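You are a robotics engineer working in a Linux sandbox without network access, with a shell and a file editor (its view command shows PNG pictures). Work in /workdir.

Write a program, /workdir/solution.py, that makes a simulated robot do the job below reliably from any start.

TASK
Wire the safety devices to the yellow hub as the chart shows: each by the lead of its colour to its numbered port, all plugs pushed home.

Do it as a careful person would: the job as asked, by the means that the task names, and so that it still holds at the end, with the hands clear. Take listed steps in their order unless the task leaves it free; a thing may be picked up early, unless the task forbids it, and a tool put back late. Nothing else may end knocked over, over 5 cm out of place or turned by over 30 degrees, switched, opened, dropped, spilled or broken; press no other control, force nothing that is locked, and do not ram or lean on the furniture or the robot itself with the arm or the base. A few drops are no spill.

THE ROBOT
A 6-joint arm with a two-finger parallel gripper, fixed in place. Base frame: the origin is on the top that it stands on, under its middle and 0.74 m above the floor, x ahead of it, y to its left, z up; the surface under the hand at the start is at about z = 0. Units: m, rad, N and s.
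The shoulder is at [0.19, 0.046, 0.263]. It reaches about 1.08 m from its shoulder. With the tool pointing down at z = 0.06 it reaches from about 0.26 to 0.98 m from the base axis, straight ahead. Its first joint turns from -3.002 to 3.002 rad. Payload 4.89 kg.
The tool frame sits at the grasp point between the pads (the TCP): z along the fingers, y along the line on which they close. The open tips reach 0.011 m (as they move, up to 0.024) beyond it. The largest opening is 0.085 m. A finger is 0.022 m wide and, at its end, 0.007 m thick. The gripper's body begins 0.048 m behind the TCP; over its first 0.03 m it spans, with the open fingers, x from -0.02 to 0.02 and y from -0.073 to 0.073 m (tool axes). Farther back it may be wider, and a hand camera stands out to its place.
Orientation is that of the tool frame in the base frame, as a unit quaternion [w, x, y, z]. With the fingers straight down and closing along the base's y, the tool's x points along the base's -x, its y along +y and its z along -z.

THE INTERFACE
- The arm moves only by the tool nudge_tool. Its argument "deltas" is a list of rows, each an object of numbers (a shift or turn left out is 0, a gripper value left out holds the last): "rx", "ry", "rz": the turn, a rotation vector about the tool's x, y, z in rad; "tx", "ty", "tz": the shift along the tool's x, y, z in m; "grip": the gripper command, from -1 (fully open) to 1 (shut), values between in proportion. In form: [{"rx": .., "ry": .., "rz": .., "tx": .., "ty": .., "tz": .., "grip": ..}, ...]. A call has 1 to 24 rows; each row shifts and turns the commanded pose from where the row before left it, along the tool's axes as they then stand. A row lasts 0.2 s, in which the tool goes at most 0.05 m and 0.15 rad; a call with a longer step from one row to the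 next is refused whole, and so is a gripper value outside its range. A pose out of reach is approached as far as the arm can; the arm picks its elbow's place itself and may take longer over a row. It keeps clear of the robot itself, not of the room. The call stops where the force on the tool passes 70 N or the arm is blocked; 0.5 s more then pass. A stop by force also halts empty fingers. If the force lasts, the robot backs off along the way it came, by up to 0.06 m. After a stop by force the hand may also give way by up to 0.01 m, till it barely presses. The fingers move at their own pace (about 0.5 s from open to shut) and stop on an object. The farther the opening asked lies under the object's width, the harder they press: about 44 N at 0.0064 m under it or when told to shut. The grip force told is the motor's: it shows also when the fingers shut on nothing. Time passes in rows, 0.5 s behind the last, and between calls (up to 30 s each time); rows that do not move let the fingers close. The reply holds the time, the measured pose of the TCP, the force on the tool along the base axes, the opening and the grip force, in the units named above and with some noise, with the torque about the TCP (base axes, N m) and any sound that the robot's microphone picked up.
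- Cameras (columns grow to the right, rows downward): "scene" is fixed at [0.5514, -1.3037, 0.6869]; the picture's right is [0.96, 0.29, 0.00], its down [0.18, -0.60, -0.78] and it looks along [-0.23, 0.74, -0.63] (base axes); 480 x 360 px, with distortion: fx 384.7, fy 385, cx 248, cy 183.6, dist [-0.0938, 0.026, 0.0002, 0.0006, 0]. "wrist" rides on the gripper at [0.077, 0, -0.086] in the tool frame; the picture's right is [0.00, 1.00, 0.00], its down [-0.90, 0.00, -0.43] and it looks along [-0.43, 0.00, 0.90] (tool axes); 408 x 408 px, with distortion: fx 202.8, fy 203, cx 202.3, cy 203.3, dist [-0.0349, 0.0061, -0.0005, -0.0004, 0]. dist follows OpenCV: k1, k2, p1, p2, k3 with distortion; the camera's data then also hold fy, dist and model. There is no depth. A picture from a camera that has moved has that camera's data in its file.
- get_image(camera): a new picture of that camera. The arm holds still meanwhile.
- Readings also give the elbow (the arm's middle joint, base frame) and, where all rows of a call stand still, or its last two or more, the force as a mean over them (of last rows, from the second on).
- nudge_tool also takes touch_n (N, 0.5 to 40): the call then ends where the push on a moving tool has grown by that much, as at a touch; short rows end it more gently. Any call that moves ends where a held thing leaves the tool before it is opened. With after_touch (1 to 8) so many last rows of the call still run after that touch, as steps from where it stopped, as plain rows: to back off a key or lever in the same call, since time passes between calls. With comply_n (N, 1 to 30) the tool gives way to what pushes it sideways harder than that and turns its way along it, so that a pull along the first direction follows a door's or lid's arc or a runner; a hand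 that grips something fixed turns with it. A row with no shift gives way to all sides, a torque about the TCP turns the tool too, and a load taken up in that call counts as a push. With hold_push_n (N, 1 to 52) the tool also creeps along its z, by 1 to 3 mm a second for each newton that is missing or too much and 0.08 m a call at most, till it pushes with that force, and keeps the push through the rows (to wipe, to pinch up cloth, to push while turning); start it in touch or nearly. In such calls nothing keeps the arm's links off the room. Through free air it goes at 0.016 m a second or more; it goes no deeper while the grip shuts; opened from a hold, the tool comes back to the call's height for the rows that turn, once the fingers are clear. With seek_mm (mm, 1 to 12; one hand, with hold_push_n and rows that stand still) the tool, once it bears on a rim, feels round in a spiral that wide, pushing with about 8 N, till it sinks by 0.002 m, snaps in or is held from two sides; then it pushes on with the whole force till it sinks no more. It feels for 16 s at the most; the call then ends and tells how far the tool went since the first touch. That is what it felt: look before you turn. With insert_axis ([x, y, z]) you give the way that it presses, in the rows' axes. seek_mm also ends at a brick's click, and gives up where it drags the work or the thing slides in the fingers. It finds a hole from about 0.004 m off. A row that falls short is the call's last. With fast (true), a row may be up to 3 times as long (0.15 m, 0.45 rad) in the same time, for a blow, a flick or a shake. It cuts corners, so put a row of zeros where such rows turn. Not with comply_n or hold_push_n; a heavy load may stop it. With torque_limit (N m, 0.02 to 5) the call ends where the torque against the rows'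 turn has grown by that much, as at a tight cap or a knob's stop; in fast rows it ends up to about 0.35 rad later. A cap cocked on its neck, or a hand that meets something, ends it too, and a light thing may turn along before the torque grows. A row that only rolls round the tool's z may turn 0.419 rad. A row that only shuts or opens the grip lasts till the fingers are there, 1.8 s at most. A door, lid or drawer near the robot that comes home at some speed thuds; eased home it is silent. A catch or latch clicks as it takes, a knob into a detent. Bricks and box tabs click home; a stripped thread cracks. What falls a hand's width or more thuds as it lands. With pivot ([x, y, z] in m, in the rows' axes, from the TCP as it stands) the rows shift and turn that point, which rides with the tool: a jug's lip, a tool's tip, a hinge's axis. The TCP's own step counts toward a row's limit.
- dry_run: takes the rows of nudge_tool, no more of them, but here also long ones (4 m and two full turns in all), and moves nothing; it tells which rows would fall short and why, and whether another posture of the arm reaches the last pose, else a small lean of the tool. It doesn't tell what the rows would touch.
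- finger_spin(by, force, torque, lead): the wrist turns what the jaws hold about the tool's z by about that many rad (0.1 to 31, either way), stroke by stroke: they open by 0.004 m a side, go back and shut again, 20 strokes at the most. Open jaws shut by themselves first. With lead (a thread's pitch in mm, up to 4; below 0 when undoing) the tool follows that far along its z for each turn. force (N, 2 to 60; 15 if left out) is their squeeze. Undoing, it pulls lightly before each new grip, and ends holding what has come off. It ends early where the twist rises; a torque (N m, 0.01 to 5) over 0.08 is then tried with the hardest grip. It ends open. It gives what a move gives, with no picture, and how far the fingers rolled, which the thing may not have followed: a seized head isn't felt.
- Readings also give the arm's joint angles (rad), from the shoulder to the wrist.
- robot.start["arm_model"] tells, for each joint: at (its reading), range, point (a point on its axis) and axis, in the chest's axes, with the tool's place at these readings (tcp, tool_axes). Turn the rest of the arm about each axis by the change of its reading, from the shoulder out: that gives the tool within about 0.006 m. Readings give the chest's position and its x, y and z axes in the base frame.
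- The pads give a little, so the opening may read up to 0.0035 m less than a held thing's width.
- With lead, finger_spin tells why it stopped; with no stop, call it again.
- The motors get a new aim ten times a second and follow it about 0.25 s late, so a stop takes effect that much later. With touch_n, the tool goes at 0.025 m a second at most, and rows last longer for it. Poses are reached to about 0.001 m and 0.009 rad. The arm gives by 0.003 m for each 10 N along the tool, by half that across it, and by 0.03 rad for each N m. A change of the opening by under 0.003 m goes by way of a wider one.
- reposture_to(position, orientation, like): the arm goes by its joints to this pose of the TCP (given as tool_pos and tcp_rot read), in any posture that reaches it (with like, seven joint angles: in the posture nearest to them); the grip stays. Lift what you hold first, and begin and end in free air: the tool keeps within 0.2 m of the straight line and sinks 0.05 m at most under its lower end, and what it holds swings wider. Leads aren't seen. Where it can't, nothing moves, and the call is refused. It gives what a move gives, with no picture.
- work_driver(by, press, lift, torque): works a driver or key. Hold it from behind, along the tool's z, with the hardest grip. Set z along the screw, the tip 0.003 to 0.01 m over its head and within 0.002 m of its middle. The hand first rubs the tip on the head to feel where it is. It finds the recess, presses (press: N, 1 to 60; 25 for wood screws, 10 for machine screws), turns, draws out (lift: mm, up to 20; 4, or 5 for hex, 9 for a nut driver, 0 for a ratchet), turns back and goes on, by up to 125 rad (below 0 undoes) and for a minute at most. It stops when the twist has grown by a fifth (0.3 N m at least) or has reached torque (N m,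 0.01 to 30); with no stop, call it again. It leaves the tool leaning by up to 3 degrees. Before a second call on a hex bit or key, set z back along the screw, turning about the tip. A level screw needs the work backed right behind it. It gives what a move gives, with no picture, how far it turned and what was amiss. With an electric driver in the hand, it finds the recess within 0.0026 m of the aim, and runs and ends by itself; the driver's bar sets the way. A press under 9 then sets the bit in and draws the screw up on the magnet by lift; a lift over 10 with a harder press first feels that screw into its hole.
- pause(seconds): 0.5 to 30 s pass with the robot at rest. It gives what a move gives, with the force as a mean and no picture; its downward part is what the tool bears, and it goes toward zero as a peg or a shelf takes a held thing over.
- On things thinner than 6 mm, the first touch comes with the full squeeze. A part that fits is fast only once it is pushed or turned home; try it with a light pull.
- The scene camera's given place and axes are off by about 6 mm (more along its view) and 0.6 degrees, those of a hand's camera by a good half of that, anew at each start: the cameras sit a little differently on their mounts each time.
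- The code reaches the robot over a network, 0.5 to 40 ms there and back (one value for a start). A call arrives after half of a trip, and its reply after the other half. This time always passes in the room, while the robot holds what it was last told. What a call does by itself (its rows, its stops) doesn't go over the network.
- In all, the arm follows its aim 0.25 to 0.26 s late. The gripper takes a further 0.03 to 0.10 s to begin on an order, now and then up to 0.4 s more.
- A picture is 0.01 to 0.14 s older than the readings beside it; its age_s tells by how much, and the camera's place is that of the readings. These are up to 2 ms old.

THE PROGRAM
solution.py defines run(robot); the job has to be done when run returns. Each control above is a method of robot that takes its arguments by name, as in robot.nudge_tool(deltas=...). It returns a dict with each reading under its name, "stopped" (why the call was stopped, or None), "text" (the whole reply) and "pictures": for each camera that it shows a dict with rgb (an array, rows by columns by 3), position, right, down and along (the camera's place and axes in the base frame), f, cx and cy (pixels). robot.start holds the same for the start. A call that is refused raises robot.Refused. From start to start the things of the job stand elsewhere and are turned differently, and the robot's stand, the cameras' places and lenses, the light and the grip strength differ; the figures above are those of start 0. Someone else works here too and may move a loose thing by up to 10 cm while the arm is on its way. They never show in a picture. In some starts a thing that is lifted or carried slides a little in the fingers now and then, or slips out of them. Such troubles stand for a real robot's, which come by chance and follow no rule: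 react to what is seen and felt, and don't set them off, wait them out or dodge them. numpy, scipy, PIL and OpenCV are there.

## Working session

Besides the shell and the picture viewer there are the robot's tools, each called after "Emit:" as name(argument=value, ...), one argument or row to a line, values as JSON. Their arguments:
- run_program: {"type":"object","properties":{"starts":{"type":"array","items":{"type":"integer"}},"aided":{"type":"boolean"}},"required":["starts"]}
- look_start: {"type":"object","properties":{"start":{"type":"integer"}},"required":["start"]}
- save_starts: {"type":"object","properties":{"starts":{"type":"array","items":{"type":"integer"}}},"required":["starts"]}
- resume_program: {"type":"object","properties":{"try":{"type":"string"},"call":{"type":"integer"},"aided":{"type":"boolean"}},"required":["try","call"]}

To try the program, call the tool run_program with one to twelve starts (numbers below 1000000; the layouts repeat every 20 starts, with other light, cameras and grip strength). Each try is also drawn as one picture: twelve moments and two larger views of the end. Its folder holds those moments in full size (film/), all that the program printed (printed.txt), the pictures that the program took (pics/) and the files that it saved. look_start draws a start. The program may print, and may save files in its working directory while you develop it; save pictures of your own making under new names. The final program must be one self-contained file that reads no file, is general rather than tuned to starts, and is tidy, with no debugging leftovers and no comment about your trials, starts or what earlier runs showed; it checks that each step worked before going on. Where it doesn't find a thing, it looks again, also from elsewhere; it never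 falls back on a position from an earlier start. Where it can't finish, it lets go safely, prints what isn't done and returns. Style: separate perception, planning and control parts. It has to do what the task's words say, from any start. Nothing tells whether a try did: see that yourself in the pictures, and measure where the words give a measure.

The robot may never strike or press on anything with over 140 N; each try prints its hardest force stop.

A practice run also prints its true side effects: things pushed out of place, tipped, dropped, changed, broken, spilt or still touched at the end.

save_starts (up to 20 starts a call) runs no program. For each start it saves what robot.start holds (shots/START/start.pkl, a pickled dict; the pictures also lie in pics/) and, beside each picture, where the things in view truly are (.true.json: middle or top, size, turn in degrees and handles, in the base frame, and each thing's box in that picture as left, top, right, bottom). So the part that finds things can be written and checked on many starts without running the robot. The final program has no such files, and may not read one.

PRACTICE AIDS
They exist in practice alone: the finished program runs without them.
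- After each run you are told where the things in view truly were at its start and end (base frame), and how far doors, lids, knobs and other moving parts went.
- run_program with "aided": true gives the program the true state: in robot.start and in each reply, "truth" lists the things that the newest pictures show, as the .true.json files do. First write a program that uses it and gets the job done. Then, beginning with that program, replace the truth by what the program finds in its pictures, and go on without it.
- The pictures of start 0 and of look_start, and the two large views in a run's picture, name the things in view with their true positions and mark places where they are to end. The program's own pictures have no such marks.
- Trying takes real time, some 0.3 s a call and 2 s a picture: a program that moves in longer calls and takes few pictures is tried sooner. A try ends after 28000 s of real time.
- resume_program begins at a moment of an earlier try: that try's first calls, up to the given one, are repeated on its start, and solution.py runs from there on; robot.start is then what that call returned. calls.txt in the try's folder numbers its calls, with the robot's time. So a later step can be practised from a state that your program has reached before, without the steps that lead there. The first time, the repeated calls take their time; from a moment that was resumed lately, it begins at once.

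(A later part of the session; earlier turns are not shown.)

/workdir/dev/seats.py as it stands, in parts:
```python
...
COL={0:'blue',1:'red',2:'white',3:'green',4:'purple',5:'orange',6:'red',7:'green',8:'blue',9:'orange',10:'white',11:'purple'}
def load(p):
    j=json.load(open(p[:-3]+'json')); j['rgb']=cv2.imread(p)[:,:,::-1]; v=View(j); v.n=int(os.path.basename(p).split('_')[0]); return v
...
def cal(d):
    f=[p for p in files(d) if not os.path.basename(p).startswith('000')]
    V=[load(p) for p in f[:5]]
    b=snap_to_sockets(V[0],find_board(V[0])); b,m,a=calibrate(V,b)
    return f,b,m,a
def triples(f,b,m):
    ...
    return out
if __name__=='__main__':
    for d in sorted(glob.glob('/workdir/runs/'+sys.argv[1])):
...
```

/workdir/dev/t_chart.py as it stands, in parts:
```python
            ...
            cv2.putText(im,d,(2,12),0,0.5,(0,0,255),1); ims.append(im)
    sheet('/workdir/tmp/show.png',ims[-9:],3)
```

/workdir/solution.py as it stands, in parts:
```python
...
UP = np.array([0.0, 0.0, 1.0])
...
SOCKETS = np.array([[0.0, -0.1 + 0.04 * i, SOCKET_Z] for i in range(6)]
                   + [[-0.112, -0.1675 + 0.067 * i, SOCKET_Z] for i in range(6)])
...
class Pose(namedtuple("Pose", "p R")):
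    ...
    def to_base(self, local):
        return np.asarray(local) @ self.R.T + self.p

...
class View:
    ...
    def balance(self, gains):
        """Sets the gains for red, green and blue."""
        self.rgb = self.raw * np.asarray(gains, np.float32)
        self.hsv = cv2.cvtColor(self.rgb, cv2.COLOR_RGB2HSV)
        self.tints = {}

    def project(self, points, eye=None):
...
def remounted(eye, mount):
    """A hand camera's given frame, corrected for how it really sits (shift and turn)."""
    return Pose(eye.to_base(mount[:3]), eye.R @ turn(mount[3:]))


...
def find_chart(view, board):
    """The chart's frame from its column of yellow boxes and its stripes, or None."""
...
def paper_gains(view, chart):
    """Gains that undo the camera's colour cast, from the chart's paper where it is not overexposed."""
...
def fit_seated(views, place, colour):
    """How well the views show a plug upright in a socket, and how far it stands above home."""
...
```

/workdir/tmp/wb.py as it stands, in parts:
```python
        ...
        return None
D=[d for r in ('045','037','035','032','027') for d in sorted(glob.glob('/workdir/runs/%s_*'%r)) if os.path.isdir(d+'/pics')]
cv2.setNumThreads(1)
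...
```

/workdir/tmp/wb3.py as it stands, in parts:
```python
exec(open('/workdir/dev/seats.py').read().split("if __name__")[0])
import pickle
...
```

Emit:
run_program(
  starts=[141,142,143,144,145,147,148,150,152,153,154,158],
)

```text
start 141: the program ran to its end; ended at 2046 s after 939 calls; force stops 0; side effects: none; picture: runs/047_start141/film.png
truly, at the start (base frame, m): red lead middle [0.072, -0.909, 0.003]; red plug middle [0.187, -0.942, 0.007], turned 85.0 degrees; red plug middle [0.191, -0.9, 0.007], turned 85.0 degrees; green lead middle [0.257, -0.293, 0.01]; green plug middle [0.375, -0.317, 0.008], turned 91.0 degrees; green plug middle [0.373, -0.275, 0.007], turned 92.0 degrees; blue lead middle [0.239, -0.896, 0.003]; blue plug middle [0.359, -0.891, 0.007], turned 102.0 degrees; blue plug middle [0.35, -0.85, 0.007], turned 102.0 degrees; orange lead middle [0.23, -0.096, 0.003]; orange plug middle [0.348, -0.077, 0.007], turned 109.0 degrees; orange plug middle [0.334, -0.037, 0.007], turned 109.0 degrees; white lead middle [0.118, -0.798, 0.003]; white plug middle [0.237, -0.815, 0.007], turned 92.0 degrees; white plug middle [0.235, -0.773, 0.007], turned 92.0 degrees; purple lead middle [0.286, -0.222, 0.003]
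truly, at the end (base frame, m): red lead middle [0.25, -0.62, 0.077]; red plug middle [0.292, -0.569, 0.055], turned 88.0 degrees; red plug middle [0.179, -0.677, 0.055], turned 90.0 degrees; green lead middle [0.209, -0.521, 0.127]; green plug middle [0.29, -0.49, 0.055], turned 89.0 degrees; green plug middle [0.179, -0.61, 0.055], turned 90.0 degrees; blue lead middle [0.249, -0.585, 0.096]; blue plug middle [0.291, -0.609, 0.055], turned 45.0 degrees; blue plug middle [0.179, -0.544, 0.055], turned 94.0 degrees; orange lead middle [0.203, -0.412, 0.15]; orange plug middle [0.179, -0.476, 0.055], turned 93.0 degrees; orange plug middle [0.291, -0.41, 0.055], turned 92.0 degrees; white lead middle [0.199, -0.496, 0.124]; white plug middle [0.179, -0.409, 0.055], turned 45.0 degrees; white plug middle [0.291, -0.529, 0.055], turned 91.0 degrees; purple lead middle [0.241, -0.388, 0.156]

start 142: the program ran to its end; ended at 914 s after 464 calls; force stops 0; side effects: none; picture: runs/047_start142/film.png
truly, at the start (base frame, m): red lead middle [0.084, -0.941, 0.003]; red plug middle [0.203, -0.956, 0.007], turned 93.0 degrees; red plug middle [0.201, -0.914, 0.007], turned 93.0 degrees; green lead middle [0.231, -0.299, 0.007]; green plug middle [0.346, -0.337, 0.007], turned 85.0 degrees; green plug middle [0.35, -0.295, 0.007], turned 85.0 degrees; blue lead middle [0.243, -0.798, 0.003]; blue plug middle [0.351, -0.759, 0.007], turned 110.0 degrees; blue plug middle [0.337, -0.719, 0.007], turned 110.0 degrees; orange lead middle [0.188, -0.041, 0.003]; orange plug middle [0.304, -0.072, 0.007], turned 85.0 degrees; white lead middle [0.092, -0.737, 0.003]; white plug middle [0.195, -0.781, 0.007], turned 64.0 degrees; white plug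 middle [0.214, -0.744, 0.007], turned 64.0 degrees; purple lead middle [0.229, -0.156, 0.003]; purple plug middle [0.341, -0.198, 0.007], turned 79.0 degrees
truly, at the end (base frame, m): red lead middle [0.164, -0.61, 0.152]; red plug middle [0.242, -0.57, 0.055], turned 46.0 degrees; red plug middle [0.129, -0.677, 0.055], turned 86.0 degrees; green lead middle [0.165, -0.521, 0.133]; green plug middle [0.129, -0.61, 0.055], turned -51.0 degrees; green plug middle [0.242, -0.49, 0.055], turned -113.0 degrees; blue lead middle [0.16, -0.624, 0.141]; blue plug middle [0.242, -0.61, 0.055], turned 77.0 degrees; blue plug middle [0.129, -0.544, 0.055], turned 89.0 degrees; orange lead middle [0.143, -0.404, 0.122]; orange plug middle [0.13, -0.477, 0.055], turned 92.0 degrees; orange plug middle [0.241, -0.41, 0.055], turned 138.0 degrees; white lead middle [0.148, -0.494, 0.124]; white plug middle [0.13, -0.41, 0.055], turned 46.0 degrees; white plug middle [0.241, -0.53, 0.055], turned 88.0 degrees; purple lead middle [0.155, -0.436, 0.133]

start 143: the program ran to its end; ended at 1470 s after 730 calls; force stops 0; side effects: none; picture: runs/047_start143/film.png
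truly, at the start (base frame, m): red lead middle [0.812, -0.39, 0.003]; red plug middle [0.912, -0.324, 0.007], turned 134.0 degrees; red plug middle [0.883, -0.294, 0.007], turned 134.0 degrees; green lead middle [0.391, 0.032, 0.003]; green plug middle [0.481, 0.112, 0.007], turned 142.0 degrees; green plug middle [0.448, 0.138, 0.007], turned 142.0 degrees; blue lead middle [0.68, -0.579, 0.003]; blue plug middle [0.765, -0.494, 0.007], turned 145.0 degrees; blue plug middle [0.73, -0.47, 0.007], turned 145.0 degrees; orange lead middle [0.204, 0.145, 0.003]; orange plug middle [0.321, 0.173, 0.007], turned 113.0 degrees; orange plug middle [0.304, 0.212, 0.007], turned 113.0 degrees; white lead middle [0.637, -0.471, 0.003]; white plug middle [0.717, -0.381, 0.007], turned 148.0 degrees; white plug middle [0.681, -0.359, 0.007], turned 148.0 degrees; purple lead middle [0.25, -0.014, 0.003]
truly, at the end (base frame, m): red lead middle [0.619, -0.28, 0.154]; red plug middle [0.61, -0.196, 0.055], turned 86.0 degrees; red plug middle [0.607, -0.352, 0.055], turned 134.0 degrees; green lead middle [0.524, -0.228, 0.144]; green plug middle [0.553, -0.14, 0.055], turned 136.0 degrees; green plug middle [0.559, -0.304, 0.055], turned 163.0 degrees; blue lead middle [0.573, -0.276, 0.157]; blue plug middle [0.638, -0.224, 0.055], turned 94.0 degrees; blue plug middle [0.512, -0.257, 0.055], turned 135.0 degrees; orange lead middle [0.425, -0.131, 0.103]; orange plug middle [0.497, -0.083, 0.055], turned -131.0 degrees; orange plug middle [0.464, -0.21, 0.055], turned 133.0 degrees; white lead middle [0.483, -0.193, 0.085]; white plug middle [0.417, -0.162, 0.055], turned 135.0 degrees; white plug middle [0.581, -0.168, 0.055], turned -42.0 degrees; purple lead middle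 [0.452, -0.163, 0.115]

start 144: the program ran to its end; ended at 971 s after 493 calls; force stops 0; side effects: none; picture: runs/047_start144/film.png
truly, at the start (base frame, m): red lead middle [0.123, -0.878, 0.003]; red plug middle [0.21, -0.955, 0.007], turned 52.0 degrees; red plug middle [0.236, -0.922, 0.007], turned 52.0 degrees; green lead middle [0.135, -0.274, 0.003]; green plug middle [0.255, -0.262, 0.007], turned 109.0 degrees; green plug middle [0.242, -0.222, 0.007], turned 109.0 degrees; blue lead middle [0.282, -0.773, 0.003]; blue plug middle [0.392, -0.821, 0.007], turned 77.0 degrees; blue plug middle [0.402, -0.78, 0.007], turned 77.0 degrees; orange lead middle [0.212, -0.063, 0.005]; white lead middle [0.295, -0.727, 0.008]; white plug middle [0.409, -0.692, 0.007], turned 118.0 degrees; white plug middle [0.389, -0.655, 0.007], turned 118.0 degrees; purple lead middle [0.251, -0.155, 0.003]; purple plug middle [0.372, -0.151, 0.007], turned 97.0 degrees; purple plug middle [0.363, -0.118, 0.007], turned 100.0 degrees
truly, at the end (base frame, m): red lead middle [0.222, -0.627, 0.157]; red plug middle [0.292, -0.57, 0.055], turned 45.0 degrees; red plug middle [0.179, -0.677, 0.055], turned 91.0 degrees; green lead middle [0.211, -0.533, 0.144]; green plug middle [0.291, -0.49, 0.055], turned 89.0 degrees; green plug middle [0.179, -0.61, 0.055], turned 44.0 degrees; blue lead middle [0.212, -0.615, 0.145]; blue plug middle [0.292, -0.61, 0.055], turned 38.0 degrees; blue plug middle [0.18, -0.543, 0.055], turned 90.0 degrees; orange lead middle [0.215, -0.418, 0.153]; orange plug middle [0.179, -0.476, 0.055], turned -90.0 degrees; orange plug middle [0.291, -0.41, 0.055], turned 135.0 degrees; white lead middle [0.209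, -0.485, 0.135]; white plug middle [0.179, -0.409, 0.055], turned 44.0 degrees; white plug middle [0.291, -0.529, 0.055], turned 91.0 degrees; purple lead middle [0.235, -0.389, 0.156]

start 145: the program ran to its end; ended at 891 s after 453 calls; force stops 0; side effects: none; picture: runs/047_start145/film.png
truly, at the start (base frame, m): red lead middle [0.73, -0.578, 0.003]; red plug middle [0.82, -0.499, 0.007], turned 141.0 degrees; red plug middle [0.788, -0.473, 0.007], turned 141.0 degrees; green lead middle [0.318, -0.036, 0.003]; green plug middle [0.41, 0.041, 0.007], turned 140.0 degrees; green plug middle [0.378, 0.068, 0.007], turned 140.0 degrees; blue lead middle [0.775, -0.44, 0.005]; blue plug middle [0.884, -0.39, 0.007], turned 124.0 degrees; blue plug middle [0.861, -0.356, 0.007], turned 128.0 degrees; orange lead middle [0.269, 0.108, 0.003]; orange plug middle [0.343, 0.202, 0.007], turned 152.0 degrees; orange plug middle [0.306, 0.222, 0.007], turned 152.0 degrees; white lead middle [0.788, -0.367, 0.003]; white plug middle [0.845, -0.26, 0.007], turned 163.0 degrees; white plug middle [0.804, -0.249, 0.007], turned 162.0 degrees; purple lead middle [0.37, 0.047, 0.004]
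truly, at the end (base frame, m): red lead middle [0.591, -0.285, 0.155]; red plug middle [0.61, -0.196, 0.055], turned 89.0 degrees; red plug middle [0.607, -0.351, 0.055], turned 137.0 degrees; green lead middle [0.523, -0.227, 0.142]; green plug middle [0.553, -0.14, 0.055], turned 136.0 degrees; green plug middle [0.559, -0.304, 0.055], turned 134.0 degrees; blue lead middle [0.584, -0.285, 0.148]; blue plug middle [0.638, -0.224, 0.055], turned 96.0 degrees; blue plug middle [0.512, -0.256, 0.055], turned 136.0 degrees; orange lead middle [0.432, -0.141, 0.148]; orange plug middle [0.464, -0.209, 0.055], turned 137.0 degrees; orange plug middle [0.496, -0.083, 0.055], turned 138.0 degrees; white lead middle [0.49, -0.206, 0.132]; white plug middle [0.417, -0.162, 0.055], turned 92.0 degrees; white plug middle [0.581, -0.168, 0.055], turned 134.0 degrees; purple lead middle [0.445, -0.092, 0.149]

start 147: the program ran to its end; ended at 1033 s after 526 calls; force stops 0; side effects: none; picture: runs/047_start147/film.png
truly, at the start (base frame, m): red lead middle [0.841, -0.6, 0.003]; red plug middle [0.88, -0.487, 0.007], turned 171.0 degrees; red plug middle [0.838, -0.481, 0.007], turned 171.0 degrees; green lead middle [0.329, -0.021, 0.003]; green plug middle [0.424, 0.053, 0.007], turned 138.0 degrees; green plug middle [0.393, 0.081, 0.007], turned 138.0 degrees; blue lead middle [0.73, -0.429, 0.003]; blue plug middle [0.844, -0.391, 0.007], turned 118.0 degrees; blue plug middle [0.824, -0.354, 0.007], turned 118.0 degrees; orange lead middle [0.294, 0.087, 0.003]; orange plug middle [0.365, 0.184, 0.007], turned 153.0 degrees; orange plug middle [0.328, 0.203, 0.007], turned 153.0 degrees; white lead middle [0.607, -0.477, 0.004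]; white plug middle [0.703, -0.404, 0.008], turned 136.0 degrees; white plug middle [0.672, -0.376, 0.007], turned 137.0 degrees; purple lead middle [0.226, 0.008, 0.005]
truly, at the end (base frame, m): red lead middle [0.624, -0.281, 0.153]; red plug middle [0.61, -0.196, 0.055], turned 87.0 degrees; red plug middle [0.607, -0.351, 0.055], turned 132.0 degrees; green lead middle [0.514, -0.227, 0.119]; green plug middle [0.559, -0.304, 0.055], turned 59.0 degrees; green plug middle [0.553, -0.14, 0.055], turned 137.0 degrees; blue lead middle [0.577, -0.292, 0.14]; blue plug middle [0.638, -0.225, 0.055], turned 89.0 degrees; blue plug middle [0.512, -0.256, 0.055], turned 134.0 degrees; orange lead middle [0.463, -0.146, 0.133]; orange plug middle [0.465, -0.209, 0.055], turned 135.0 degrees; orange plug middle [0.496, -0.083, 0.055], turned 89.0 degrees; white lead middle [0.492, -0.214, 0.114]; white plug middle [0.417, -0.162, 0.055], turned 87.0 degrees; white plug middle [0.581, -0.168, 0.055], turned 137.0 degrees; purple lead middle [0.449, -0.161, 0.14]

start 148: the program ran to its end; ended at 916 s after 468 calls; force stops 0; side effects: none; picture: runs/047_start148/film.png
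truly, at the start (base frame, m): red lead middle [0.125, -0.868, 0.003]; red plug middle [0.217, -0.945, 0.007], turned 60.0 degrees; red plug middle [0.238, -0.908, 0.007], turned 60.0 degrees; green lead middle [0.169, -0.239, 0.003]; green plug middle [0.284, -0.273, 0.007], turned 84.0 degrees; green plug middle [0.289, -0.232, 0.007], turned 84.0 degrees; blue lead middle [0.29, -0.787, 0.004]; blue plug middle [0.404, -0.823, 0.007], turned 85.0 degrees; blue plug middle [0.408, -0.781, 0.007], turned 85.0 degrees; orange lead middle [0.203, -0.099, 0.003]; orange plug middle [0.322, -0.084, 0.007], turned 107.0 degrees; orange plug middle [0.31, -0.044, 0.007], turned 107.0 degrees; white lead middle [0.172, -0.777, 0.003]; white plug middle [0.292, -0.772, 0.007], turned 103.0 degrees; white plug middle [0.283, -0.731, 0.007], turned 103.0 degrees; purple lead middle [0.281, -0.195, 0.003]
truly, at the end (base frame, m): red lead middle [0.219, -0.609, 0.15]; red plug middle [0.292, -0.57, 0.055], turned 46.0 degrees; red plug middle [0.18, -0.677, 0.055], turned 91.0 degrees; green lead middle [0.208, -0.528, 0.14]; green plug middle [0.292, -0.49, 0.055], turned 91.0 degrees; green plug middle [0.18, -0.61, 0.055], turned 45.0 degrees; blue lead middle [0.205, -0.546, 0.105]; blue plug middle [0.293, -0.61, 0.055], turned -91.0 degrees; blue plug middle [0.18, -0.543, 0.055], turned 45.0 degrees; orange lead middle [0.2, -0.407, 0.144]; orange plug middle [0.18, -0.476, 0.055], turned 90.0 degrees; orange plug middle [0.292, -0.41, 0.055], turned 117.0 degrees; white lead middle [0.218, -0.492, 0.088]; white plug middle [0.292, -0.53, 0.055], turned 90.0 degrees; white plug middle [0.18, -0.41, 0.055], turned 144.0 degrees; purple lead middle [0.247, -0.385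, 0.153]

start 150: the program ran to its end; ended at 2418 s after 1135 calls; force stops 0; side effects: none; picture: runs/047_start150/film.png
truly, at the start (base frame, m): red lead middle [0.196, -0.983, 0.003]; red plug middle [0.315, -0.987, 0.007], turned 98.0 degrees; red plug middle [0.309, -0.946, 0.007], turned 98.0 degrees; green lead middle [0.287, -0.335, 0.015]; green plug middle [0.401, -0.344, 0.007], turned 126.0 degrees; green plug middle [0.377, -0.31, 0.007], turned 127.0 degrees; blue lead middle [0.308, -0.786, 0.003]; blue plug middle [0.414, -0.735, 0.007], turned 119.0 degrees; blue plug middle [0.393, -0.698, 0.007], turned 119.0 degrees; orange lead middle [0.265, -0.097, 0.003]; orange plug middle [0.385, -0.095, 0.007], turned 101.0 degrees; orange plug middle [0.378, -0.054, 0.007], turned 101.0 degrees; white lead middle [0.124, -0.765, 0.003]; white plug middle [0.228, -0.794, 0.007], turned 80.0 degrees; white plug middle [0.236, -0.753, 0.007], turned 80.0 degrees; purple lead middle [0.246, -0.191, 0.003]
truly, at the end (base frame, m): red lead middle [0.175, -0.604, 0.099]; red plug middle [0.179, -0.677, 0.055], turned 90.0 degrees; red plug middle [0.291, -0.57, 0.055], turned -84.0 degrees; green lead middle [0.247, -0.571, 0.111]; green plug middle [0.18, -0.61, 0.055], turned 90.0 degrees; green plug middle [0.291, -0.49, 0.055], turned 93.0 degrees; blue lead middle [0.205, -0.634, 0.076]; blue plug middle [0.291, -0.609, 0.055], turned 46.0 degrees; blue plug middle [0.179, -0.543, 0.055], turned 91.0 degrees; orange lead middle [0.191, -0.392, 0.117]; orange plug middle [0.179, -0.476, 0.055], turned 90.0 degrees; orange plug middle [0.29, -0.409, 0.055], turned 111.0 degrees; white lead middle [0.201, -0.463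, 0.086]; white plug middle [0.179, -0.41, 0.055], turned 90.0 degrees; white plug middle [0.29, -0.529, 0.055], turned 88.0 degrees; purple lead middle [0.237, -0.36, 0.076]

start 152: the program ran to its end; ended at 852 s after 444 calls; force stops 0; side effects: none; picture: runs/047_start152/film.png
truly, at the start (base frame, m): red lead middle [0.222, -0.97, 0.003]; red plug middle [0.341, -0.982, 0.007], turned 95.0 degrees; red plug middle [0.338, -0.94, 0.007], turned 95.0 degrees; green lead middle [0.276, -0.245, 0.003]; green plug middle [0.381, -0.303, 0.007], turned 71.0 degrees; green plug middle [0.395, -0.263, 0.007], turned 71.0 degrees; blue lead middle [0.112, -0.835, 0.003]; blue plug middle [0.226, -0.872, 0.007], turned 83.0 degrees; blue plug middle [0.232, -0.83, 0.007], turned 83.0 degrees; orange lead middle [0.297, -0.083, 0.003]; orange plug middle [0.414, -0.107, 0.007], turned 88.0 degrees; orange plug middle [0.415, -0.066, 0.007], turned 88.0 degrees; white lead middle [0.312, -0.756, 0.003]; white plug middle [0.408, -0.703, 0.007], turned 113.0 degrees; white plug middle [0.391, -0.665, 0.007], turned 113.0 degrees; purple lead middle [0.248, -0.246, 0.006]
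truly, at the end (base frame, m): red lead middle [0.221, -0.611, 0.15]; red plug middle [0.292, -0.57, 0.055], turned 39.0 degrees; red plug middle [0.18, -0.677, 0.055], turned 77.0 degrees; green lead middle [0.212, -0.536, 0.147]; green plug middle [0.292, -0.49, 0.055], turned 91.0 degrees; green plug middle [0.18, -0.611, 0.055], turned 115.0 degrees; blue lead middle [0.195, -0.617, 0.111]; blue plug middle [0.292, -0.61, 0.055], turned -27.0 degrees; blue plug middle [0.18, -0.543, 0.055], turned 90.0 degrees; orange lead middle [0.204, -0.404, 0.144]; orange plug middle [0.18, -0.477, 0.055], turned 89.0 degrees; orange plug middle [0.292, -0.41, 0.055], turned 106.0 degrees; white lead middle [0.202, -0.489, 0.124]; white plug middle [0.18, -0.409, 0.055], turned 46.0 degrees; white plug middle [0.292, -0.53, 0.055], turned 89.0 degrees; purple lead middle [0.248, -0.381, 0.152]

start 153: the program ran to its end; ended at 1278 s after 727 calls; force stops 0; side effects: none; picture: runs/047_start153/film.png
truly, at the start (base frame, m): red lead middle [0.947, 0.276, 0.003]; red plug middle [1.0, 0.384, 0.007], turned 164.0 degrees; red plug middle [0.959, 0.394, 0.007], turned 164.0 degrees; green lead middle [0.247, 0.131, 0.003]; green plug middle [0.25, 0.251, 0.007], turned -172.0 degrees; green plug middle [0.209, 0.245, 0.007], turned -172.0 degrees; blue lead middle [0.907, 0.194, 0.005]; blue plug middle [0.901, 0.312, 0.007], turned -168.0 degrees; blue plug middle [0.858, 0.307, 0.007], turned -164.0 degrees; orange lead middle [0.141, 0.279, 0.003]; orange plug middle [0.167, 0.397, 0.007], turned 177.0 degrees; orange plug middle [0.125, 0.398, 0.007], turned 177.0 degrees; white lead middle [0.817, 0.298, 0.003]; white plug middle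 [0.813, 0.418, 0.007], turned -168.0 degrees; white plug middle [0.772, 0.409, 0.007], turned -168.0 degrees; purple lead middle [0.227, 0.303, 0.005]
truly, at the end (base frame, m): red lead middle [0.604, 0.224, 0.159]; red plug middle [0.57, 0.293, 0.055], turned 0.0 degrees; red plug middle [0.678, 0.18, 0.055], turned 180.0 degrees; green lead middle [0.522, 0.198, 0.104]; green plug middle [0.49, 0.292, 0.055], turned -177.0 degrees; green plug middle [0.61, 0.18, 0.055], turned 112.0 degrees; blue lead middle [0.603, 0.2, 0.091]; blue plug middle [0.61, 0.293, 0.055], turned 0.0 degrees; blue plug middle [0.544, 0.181, 0.055], turned -179.0 degrees; orange lead middle [0.408, 0.209, 0.153]; orange plug middle [0.477, 0.18, 0.055], turned -179.0 degrees; orange plug middle [0.41, 0.292, 0.055], turned 166.0 degrees; white lead middle [0.493, 0.199, 0.12]; white plug middle [0.41, 0.18, 0.055], turned 137.0 degrees; white plug middle [0.53, 0.291, 0.055], turned -180.0 degrees; purple lead middle [0.366, 0.275, 0.125]

start 154: the program ran to its end; ended at 1491 s after 699 calls; force stops 0; side effects: none; picture: runs/047_start154/film.png
truly, at the start (base frame, m): red lead middle [0.825, -0.508, 0.003]; red plug middle [0.934, -0.457, 0.007], turned 125.0 degrees; red plug middle [0.909, -0.423, 0.007], turned 125.0 degrees; green lead middle [0.23, -0.11, 0.003]; green plug middle [0.343, -0.07, 0.007], turned 120.0 degrees; green plug middle [0.322, -0.034, 0.007], turned 120.0 degrees; blue lead middle [0.8, -0.354, 0.003]; blue plug middle [0.828, -0.247, 0.007], turned 159.0 degrees; blue plug middle [0.789, -0.232, 0.007], turned 159.0 degrees; orange lead middle [0.17, 0.051, 0.003]; orange plug middle [0.243, 0.146, 0.007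], turned 152.0 degrees; orange plug middle [0.205, 0.166, 0.007], turned 152.0 degrees; white lead middle [0.662, -0.44, 0.003]; white plug middle [0.766, -0.381, 0.007], turned 130.0 degrees; white plug middle [0.74, -0.349, 0.007], turned 130.0 degrees; purple lead middle [0.397, 0.019, 0.003]
truly, at the end (base frame, m): red lead middle [0.64, -0.289, 0.14]; red plug middle [0.61, -0.196, 0.055], turned 68.0 degrees; red plug middle [0.606, -0.351, 0.055], turned 136.0 degrees; green lead middle [0.491, -0.227, 0.116]; green plug middle [0.559, -0.304, 0.055], turned 135.0 degrees; green plug middle [0.553, -0.14, 0.055], turned 135.0 degrees; blue lead middle [0.615, -0.274, 0.114]; blue plug middle [0.638, -0.225, 0.055], turned 44.0 degrees; blue plug middle [0.511, -0.257, 0.055], turned 137.0 degrees; orange lead middle [0.486, -0.182, 0.07]; orange plug middle [0.496, -0.084, 0.055], turned 19.0 degrees; orange plug middle [0.464, -0.209, 0.055], turned 136.0 degrees; white lead middle [0.49, -0.213, 0.114]; white plug middle [0.417, -0.162, 0.055], turned 65.0 degrees; white plug middle [0.581, -0.168, 0.055], turned 134.0 degrees; purple lead middle [0.456, -0.077, 0.133]

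start 158: the program ran to its end; ended at 1153 s after 566 calls; force stops 0; side effects: none; picture: runs/047_start158/film.png
truly, at the start (base frame, m): red lead middle [0.254, -0.957, 0.003]; red plug middle [0.373, -0.965, 0.007], turned 96.0 degrees; red plug middle [0.369, -0.924, 0.007], turned 96.0 degrees; green lead middle [0.084, -0.277, 0.003]; green plug middle [0.204, -0.274, 0.007], turned 101.0 degrees; green plug middle [0.196, -0.233, 0.007], turned 101.0 degrees; blue lead middle [0.137, -0.865, 0.003]; blue plug middle [0.255, -0.884, 0.007], turned 89.0 degrees; blue plug middle [0.255, -0.842, 0.007], turned 89.0 degrees; orange lead middle [0.155, -0.095, 0.003]; orange plug middle [0.274, -0.08, 0.007], turned 107.0 degrees; orange plug middle [0.261, -0.04, 0.007], turned 107.0 degrees; white lead middle [0.304, -0.744, 0.003]; white plug middle [0.422, -0.745, 0.007], turned 97.0 degrees; white plug middle [0.418, -0.703, 0.007], turned 97.0 degrees; purple lead middle [0.266, -0.158, 0.003]
truly, at the end (base frame, m): red lead middle [0.247, -0.659, 0.137]; red plug middle [0.291, -0.57, 0.055], turned 41.0 degrees; red plug middle [0.179, -0.677, 0.055], turned 81.0 degrees; green lead middle [0.204, -0.529, 0.136]; green plug middle [0.291, -0.49, 0.055], turned 92.0 degrees; green plug middle [0.18, -0.61, 0.055], turned 90.0 degrees; blue lead middle [0.196, -0.619, 0.123]; blue plug middle [0.292, -0.61, 0.055], turned 4.0 degrees; blue plug middle [0.179, -0.543, 0.055], turned 90.0 degrees; orange lead middle [0.191, -0.405, 0.088]; orange plug middle [0.291, -0.409, 0.055], turned 44.0 degrees; orange plug middle [0.179, -0.476, 0.055], turned 92.0 degrees; white lead middle [0.199, -0.493, 0.13]; white plug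 middle [0.179, -0.409, 0.055], turned 45.0 degrees; white plug middle [0.291, -0.529, 0.055], turned 89.0 degrees; purple lead middle [0.208, -0.394, 0.093]
```

```bash
cd /workdir; cmp solution.py tmp/final_v11.py && echo same; cat runs/047_*/printed.txt | wc -c; cat > dev/ends.py <<'EOF'
# ends.py run : calibrated close views and heights of the purple plugs in the last checking views of each try
exec(open('/workdir/dev/seats.py').read().split("if __name__")[0])
rows=[]
for d in sorted(glob.glob('/workdir/runs/%s_*'%sys.argv[1])):
    f,b,m,a=cal(d); T=triples(f,b,m); V=T[-1]
    c=load(f[5]); c.eye=remounted(c.eye,m); g=paper_gains(c,find_chart(c,b))
    for v in V: v.balance(g)
    print(d.split('start')[1],'checks',len(T),'last',V[-1].n,'of',load(f[-1]).n,*['%d: q%.2f h%.1f'%(s,q,h*1000) for s in (4,11) for q,h in [fit_seated(V,b.to_base(SOCKETS[s]),'purple')]])
    t=[]
    for s in (4,11):
        for v in V:
            c=v.project(b.to_base(SOCKETS[s]+0.014*UP)); r=24 if s<6 else 19
            im=cv2.getRectSubPix((v.raw[:,:,::-1]*255).astype(np.uint8),(int(1.5*r),2*r),tuple(map(float,c)))
            t.append(cv2.resize(im,(120,160),interpolation=cv2.INTER_CUBIC))
    im=np.hstack(t); cv2.putText(im,d.split('start')[1],(3,18),0,0.6,(0,0,255),2); rows.append(im)
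if len(rows)%2: rows.append(rows[0]*0)
cv2.imwrite('/workdir/tmp/show.png',np.vstack([np.hstack(rows[i:i+2]) for i in range(0,len(rows),2)]))
EOF
python3 dev/ends.py 047; head -3 runs/047_start150/calls.txt; grep -v -E '^[0-9]+ +[0-9.]+ s (nudge_tool|get_image)$' runs/047_start150/calls.txt | head -5
```

```text
same
0
141 checks 11 last 1002 of 1002 4: q0.87 h1.5 11: q0.89 h-0.5
142 checks 2 last 514 of 514 4: q0.85 h0.0 11: q0.89 h0.0
143 checks 6 last 787 of 787 4: q0.79 h0.5 11: q0.86 h0.5
144 checks 3 last 543 of 543 4: q0.81 h1.0 11: q0.84 h0.5
145 checks 3 last 502 of 502 4: q0.86 h0.0 11: q0.88 h0.0
147 checks 2 last 577 of 577 4: q0.83 h0.5 11: q0.87 h1.0
148 checks 1 last 517 of 517 4: q0.84 h0.5 11: q0.88 h0.5
150 checks 14 last 1204 of 1204 4: q0.83 h2.0 11: q0.83 h1.0
152 checks 2 last 491 of 491 4: q0.79 h0.5 11: q0.87 h1.0
153 checks 3 last 782 of 782 4: q0.81 h0.5 11: q0.86 h0.5
154 checks 4 last 757 of 757 4: q0.88 h1.0 11: q0.89 h0.5
158 checks 3 last 620 of 620 4: q0.81 h1.0 11: q0.85 h2.0
1 1.9 s nudge_tool
2 1.9 s get_image
3 4.8 s nudge_tool
```

View /workdir/tmp/show.png

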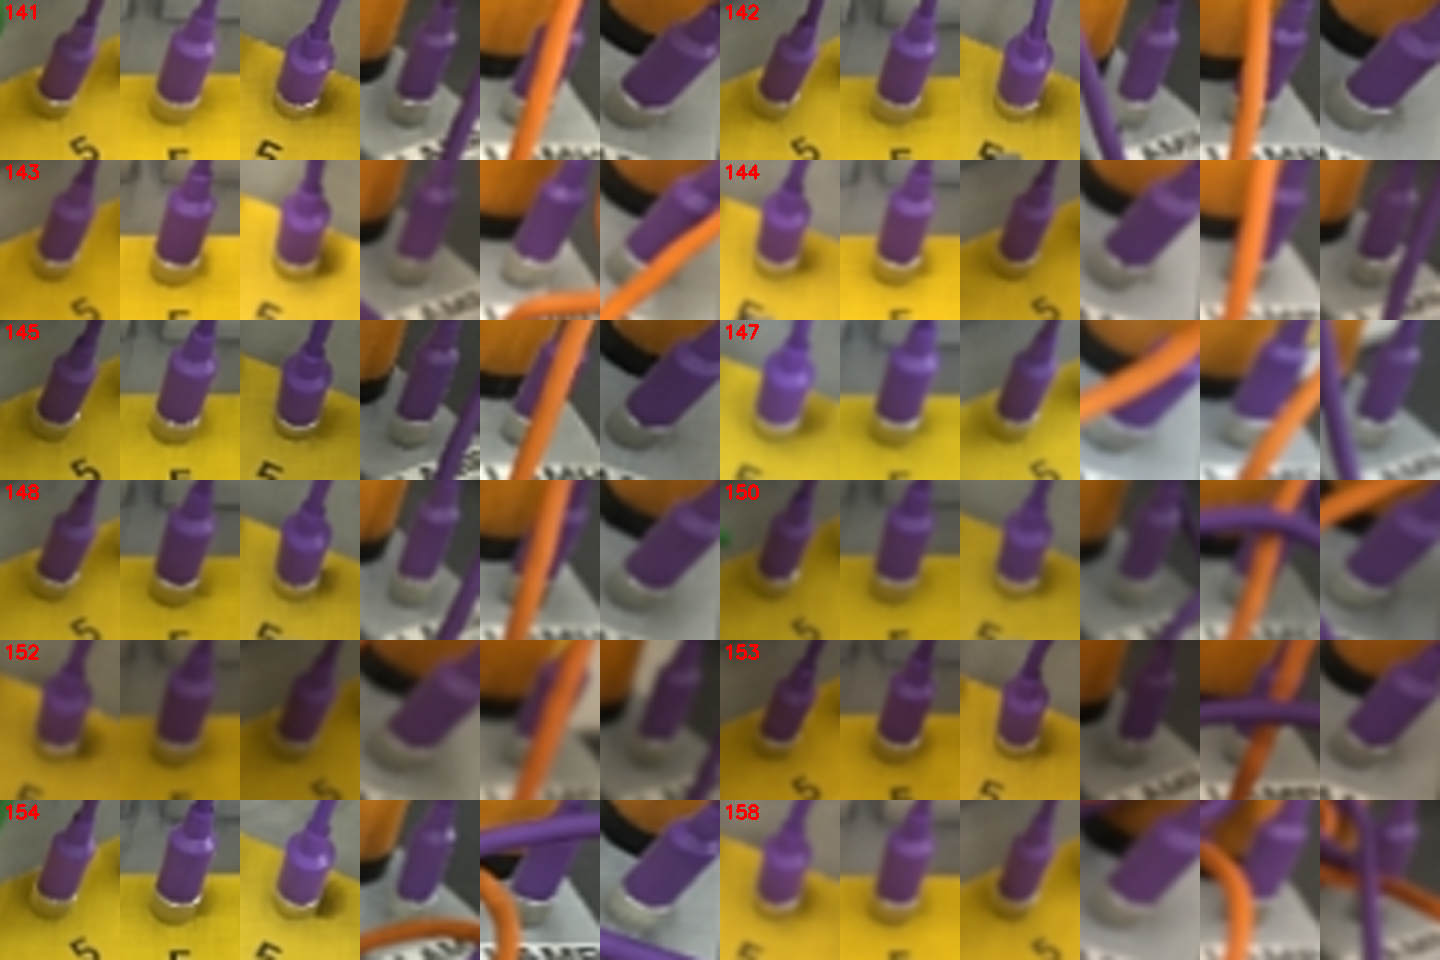

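```bash
cd /workdir; cat > tmp/hist.py <<'EOF'
exec(open('/workdir/dev/seats.py').read().split("if __name__")[0])
for s in sys.argv[1:]:
    d='/workdir/runs/047_start'+s
    f,b,m,a=cal(d); T=triples(f,b,m)
    c=load(f[5]); c.eye=remounted(c.eye,m); g=paper_gains(c,find_chart(c,b)); out=[]
    for V in T:
        for v in V: v.balance(g)
        r=[fit_seated(V,b.to_base(SOCKETS[k]),COL[k]) for k in range(12)]
        t=''.join(('^' if h>0.003 else COL[k][0]) if q>0.58 else '.' for k,(q,h) in enumerate(r))
        out.append('%d:%s|%s'%(V[0].n,t[:6],t[6:]))
    print(s,' '.join(out))
EOF
python3 tmp/hist.py 141 143 150 154 153 158
```

```text
141 194:..w...|...owp 515:b.wgpo|rgbowp 672:b.wgpo|rgbowp 701:b.wgpo|rgbowp 764:b.wgpo|rgbowp 858:b.wgpo|rgbowp 889:b.wgpo|rgbowp 939:brwgpo|rgbowp 959:^rwgpo|rgbowp 978:^rwgpo|rgbowp 996:brwgpo|rgbowp
143 319:..w...|...o.p 367:......|...owp 420:..w...|...owp 462:..w...|...o^p 487:..w...|...owp 781:brwgpo|rgbowp
150 368:..w..o|...owp 504:..w.po|r..owp 718:b.wgpo|^.bowp 754:b.wgpo|r.bowp 859:b.wgpo|..bowp 932:b.wgpo|r.bowp 971:brwgpo|r.bowp 997:brwgpo|r.bowp 1016:brwgpo|r.bowp 1043:brwgpo|r.bowp 1067:brwgpo|r.bowp 1099:brw.po|rgbowp 1162:brwgpo|rgbowp 1198:brwgpo|rgbowp
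154 636:..wgpo|rgbowp 692:.rwgpo|rgbowp 710:.rwgpo|rgbowp 751:brwgpo|rgbowp
153 296:..w.po|r..owp 665:..wgpo|rg.owp 776:brwgpo|rgbowp
158 331:..w.po|r..owp 580:brwgpo|rgbowp 614:brwgpo|rgbowp
```

View /workdir/runs/047_start150/film.png

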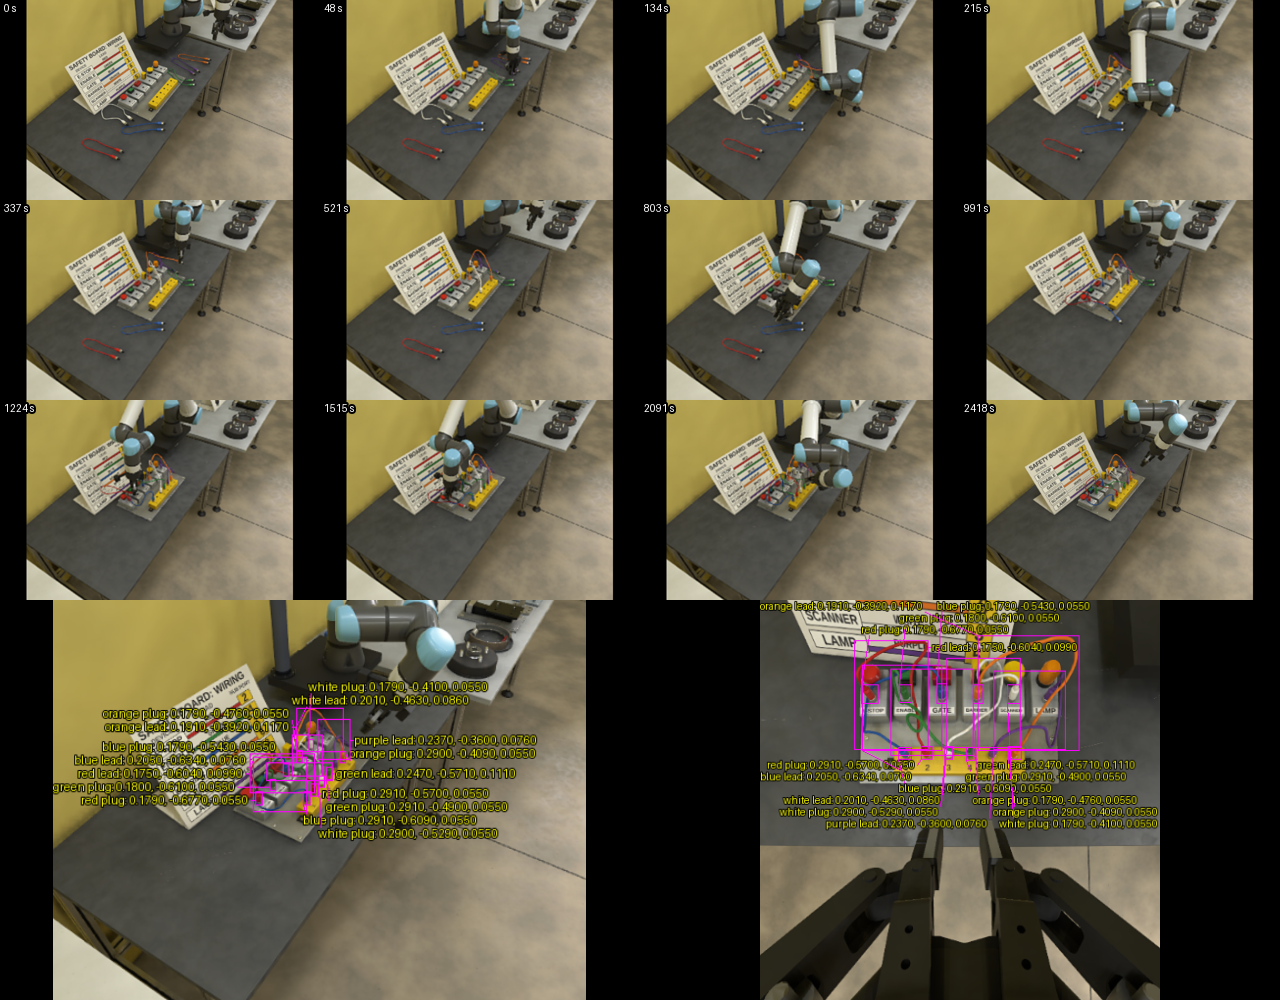

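```bash
cd /workdir; cmp solution.py runs/047_start158/solution.py && echo "solution.py is the file that was tried"; grep -n -E '^(import|from) ' solution.py; echo "file access / debug / truth:"; grep -n -E '\bopen\(|imread|imwrite|pickle|np\.load|truth|# dbg|^ *log' solution.py; grep -n 'print(' solution.py
```

```text
solution.py is the file that was tried
11:import heapq
12:import itertools
13:import re
14:from collections import Counter, defaultdict, namedtuple
15:from contextlib import suppress
16:from functools import cached_property
18:import cv2
19:import numpy as np
20:from scipy.optimize import least_squares
21:from scipy.spatial.transform import Rotation
file access / debug / truth:
2107:                print(f"Not done: the {lead.colour} lead is not plugged into {name}.")
2109:                print(f"Not done: the {lead.colour} plug in {name} may not be fully home.")
2118:        print(f"Not done: {setback}.")
```

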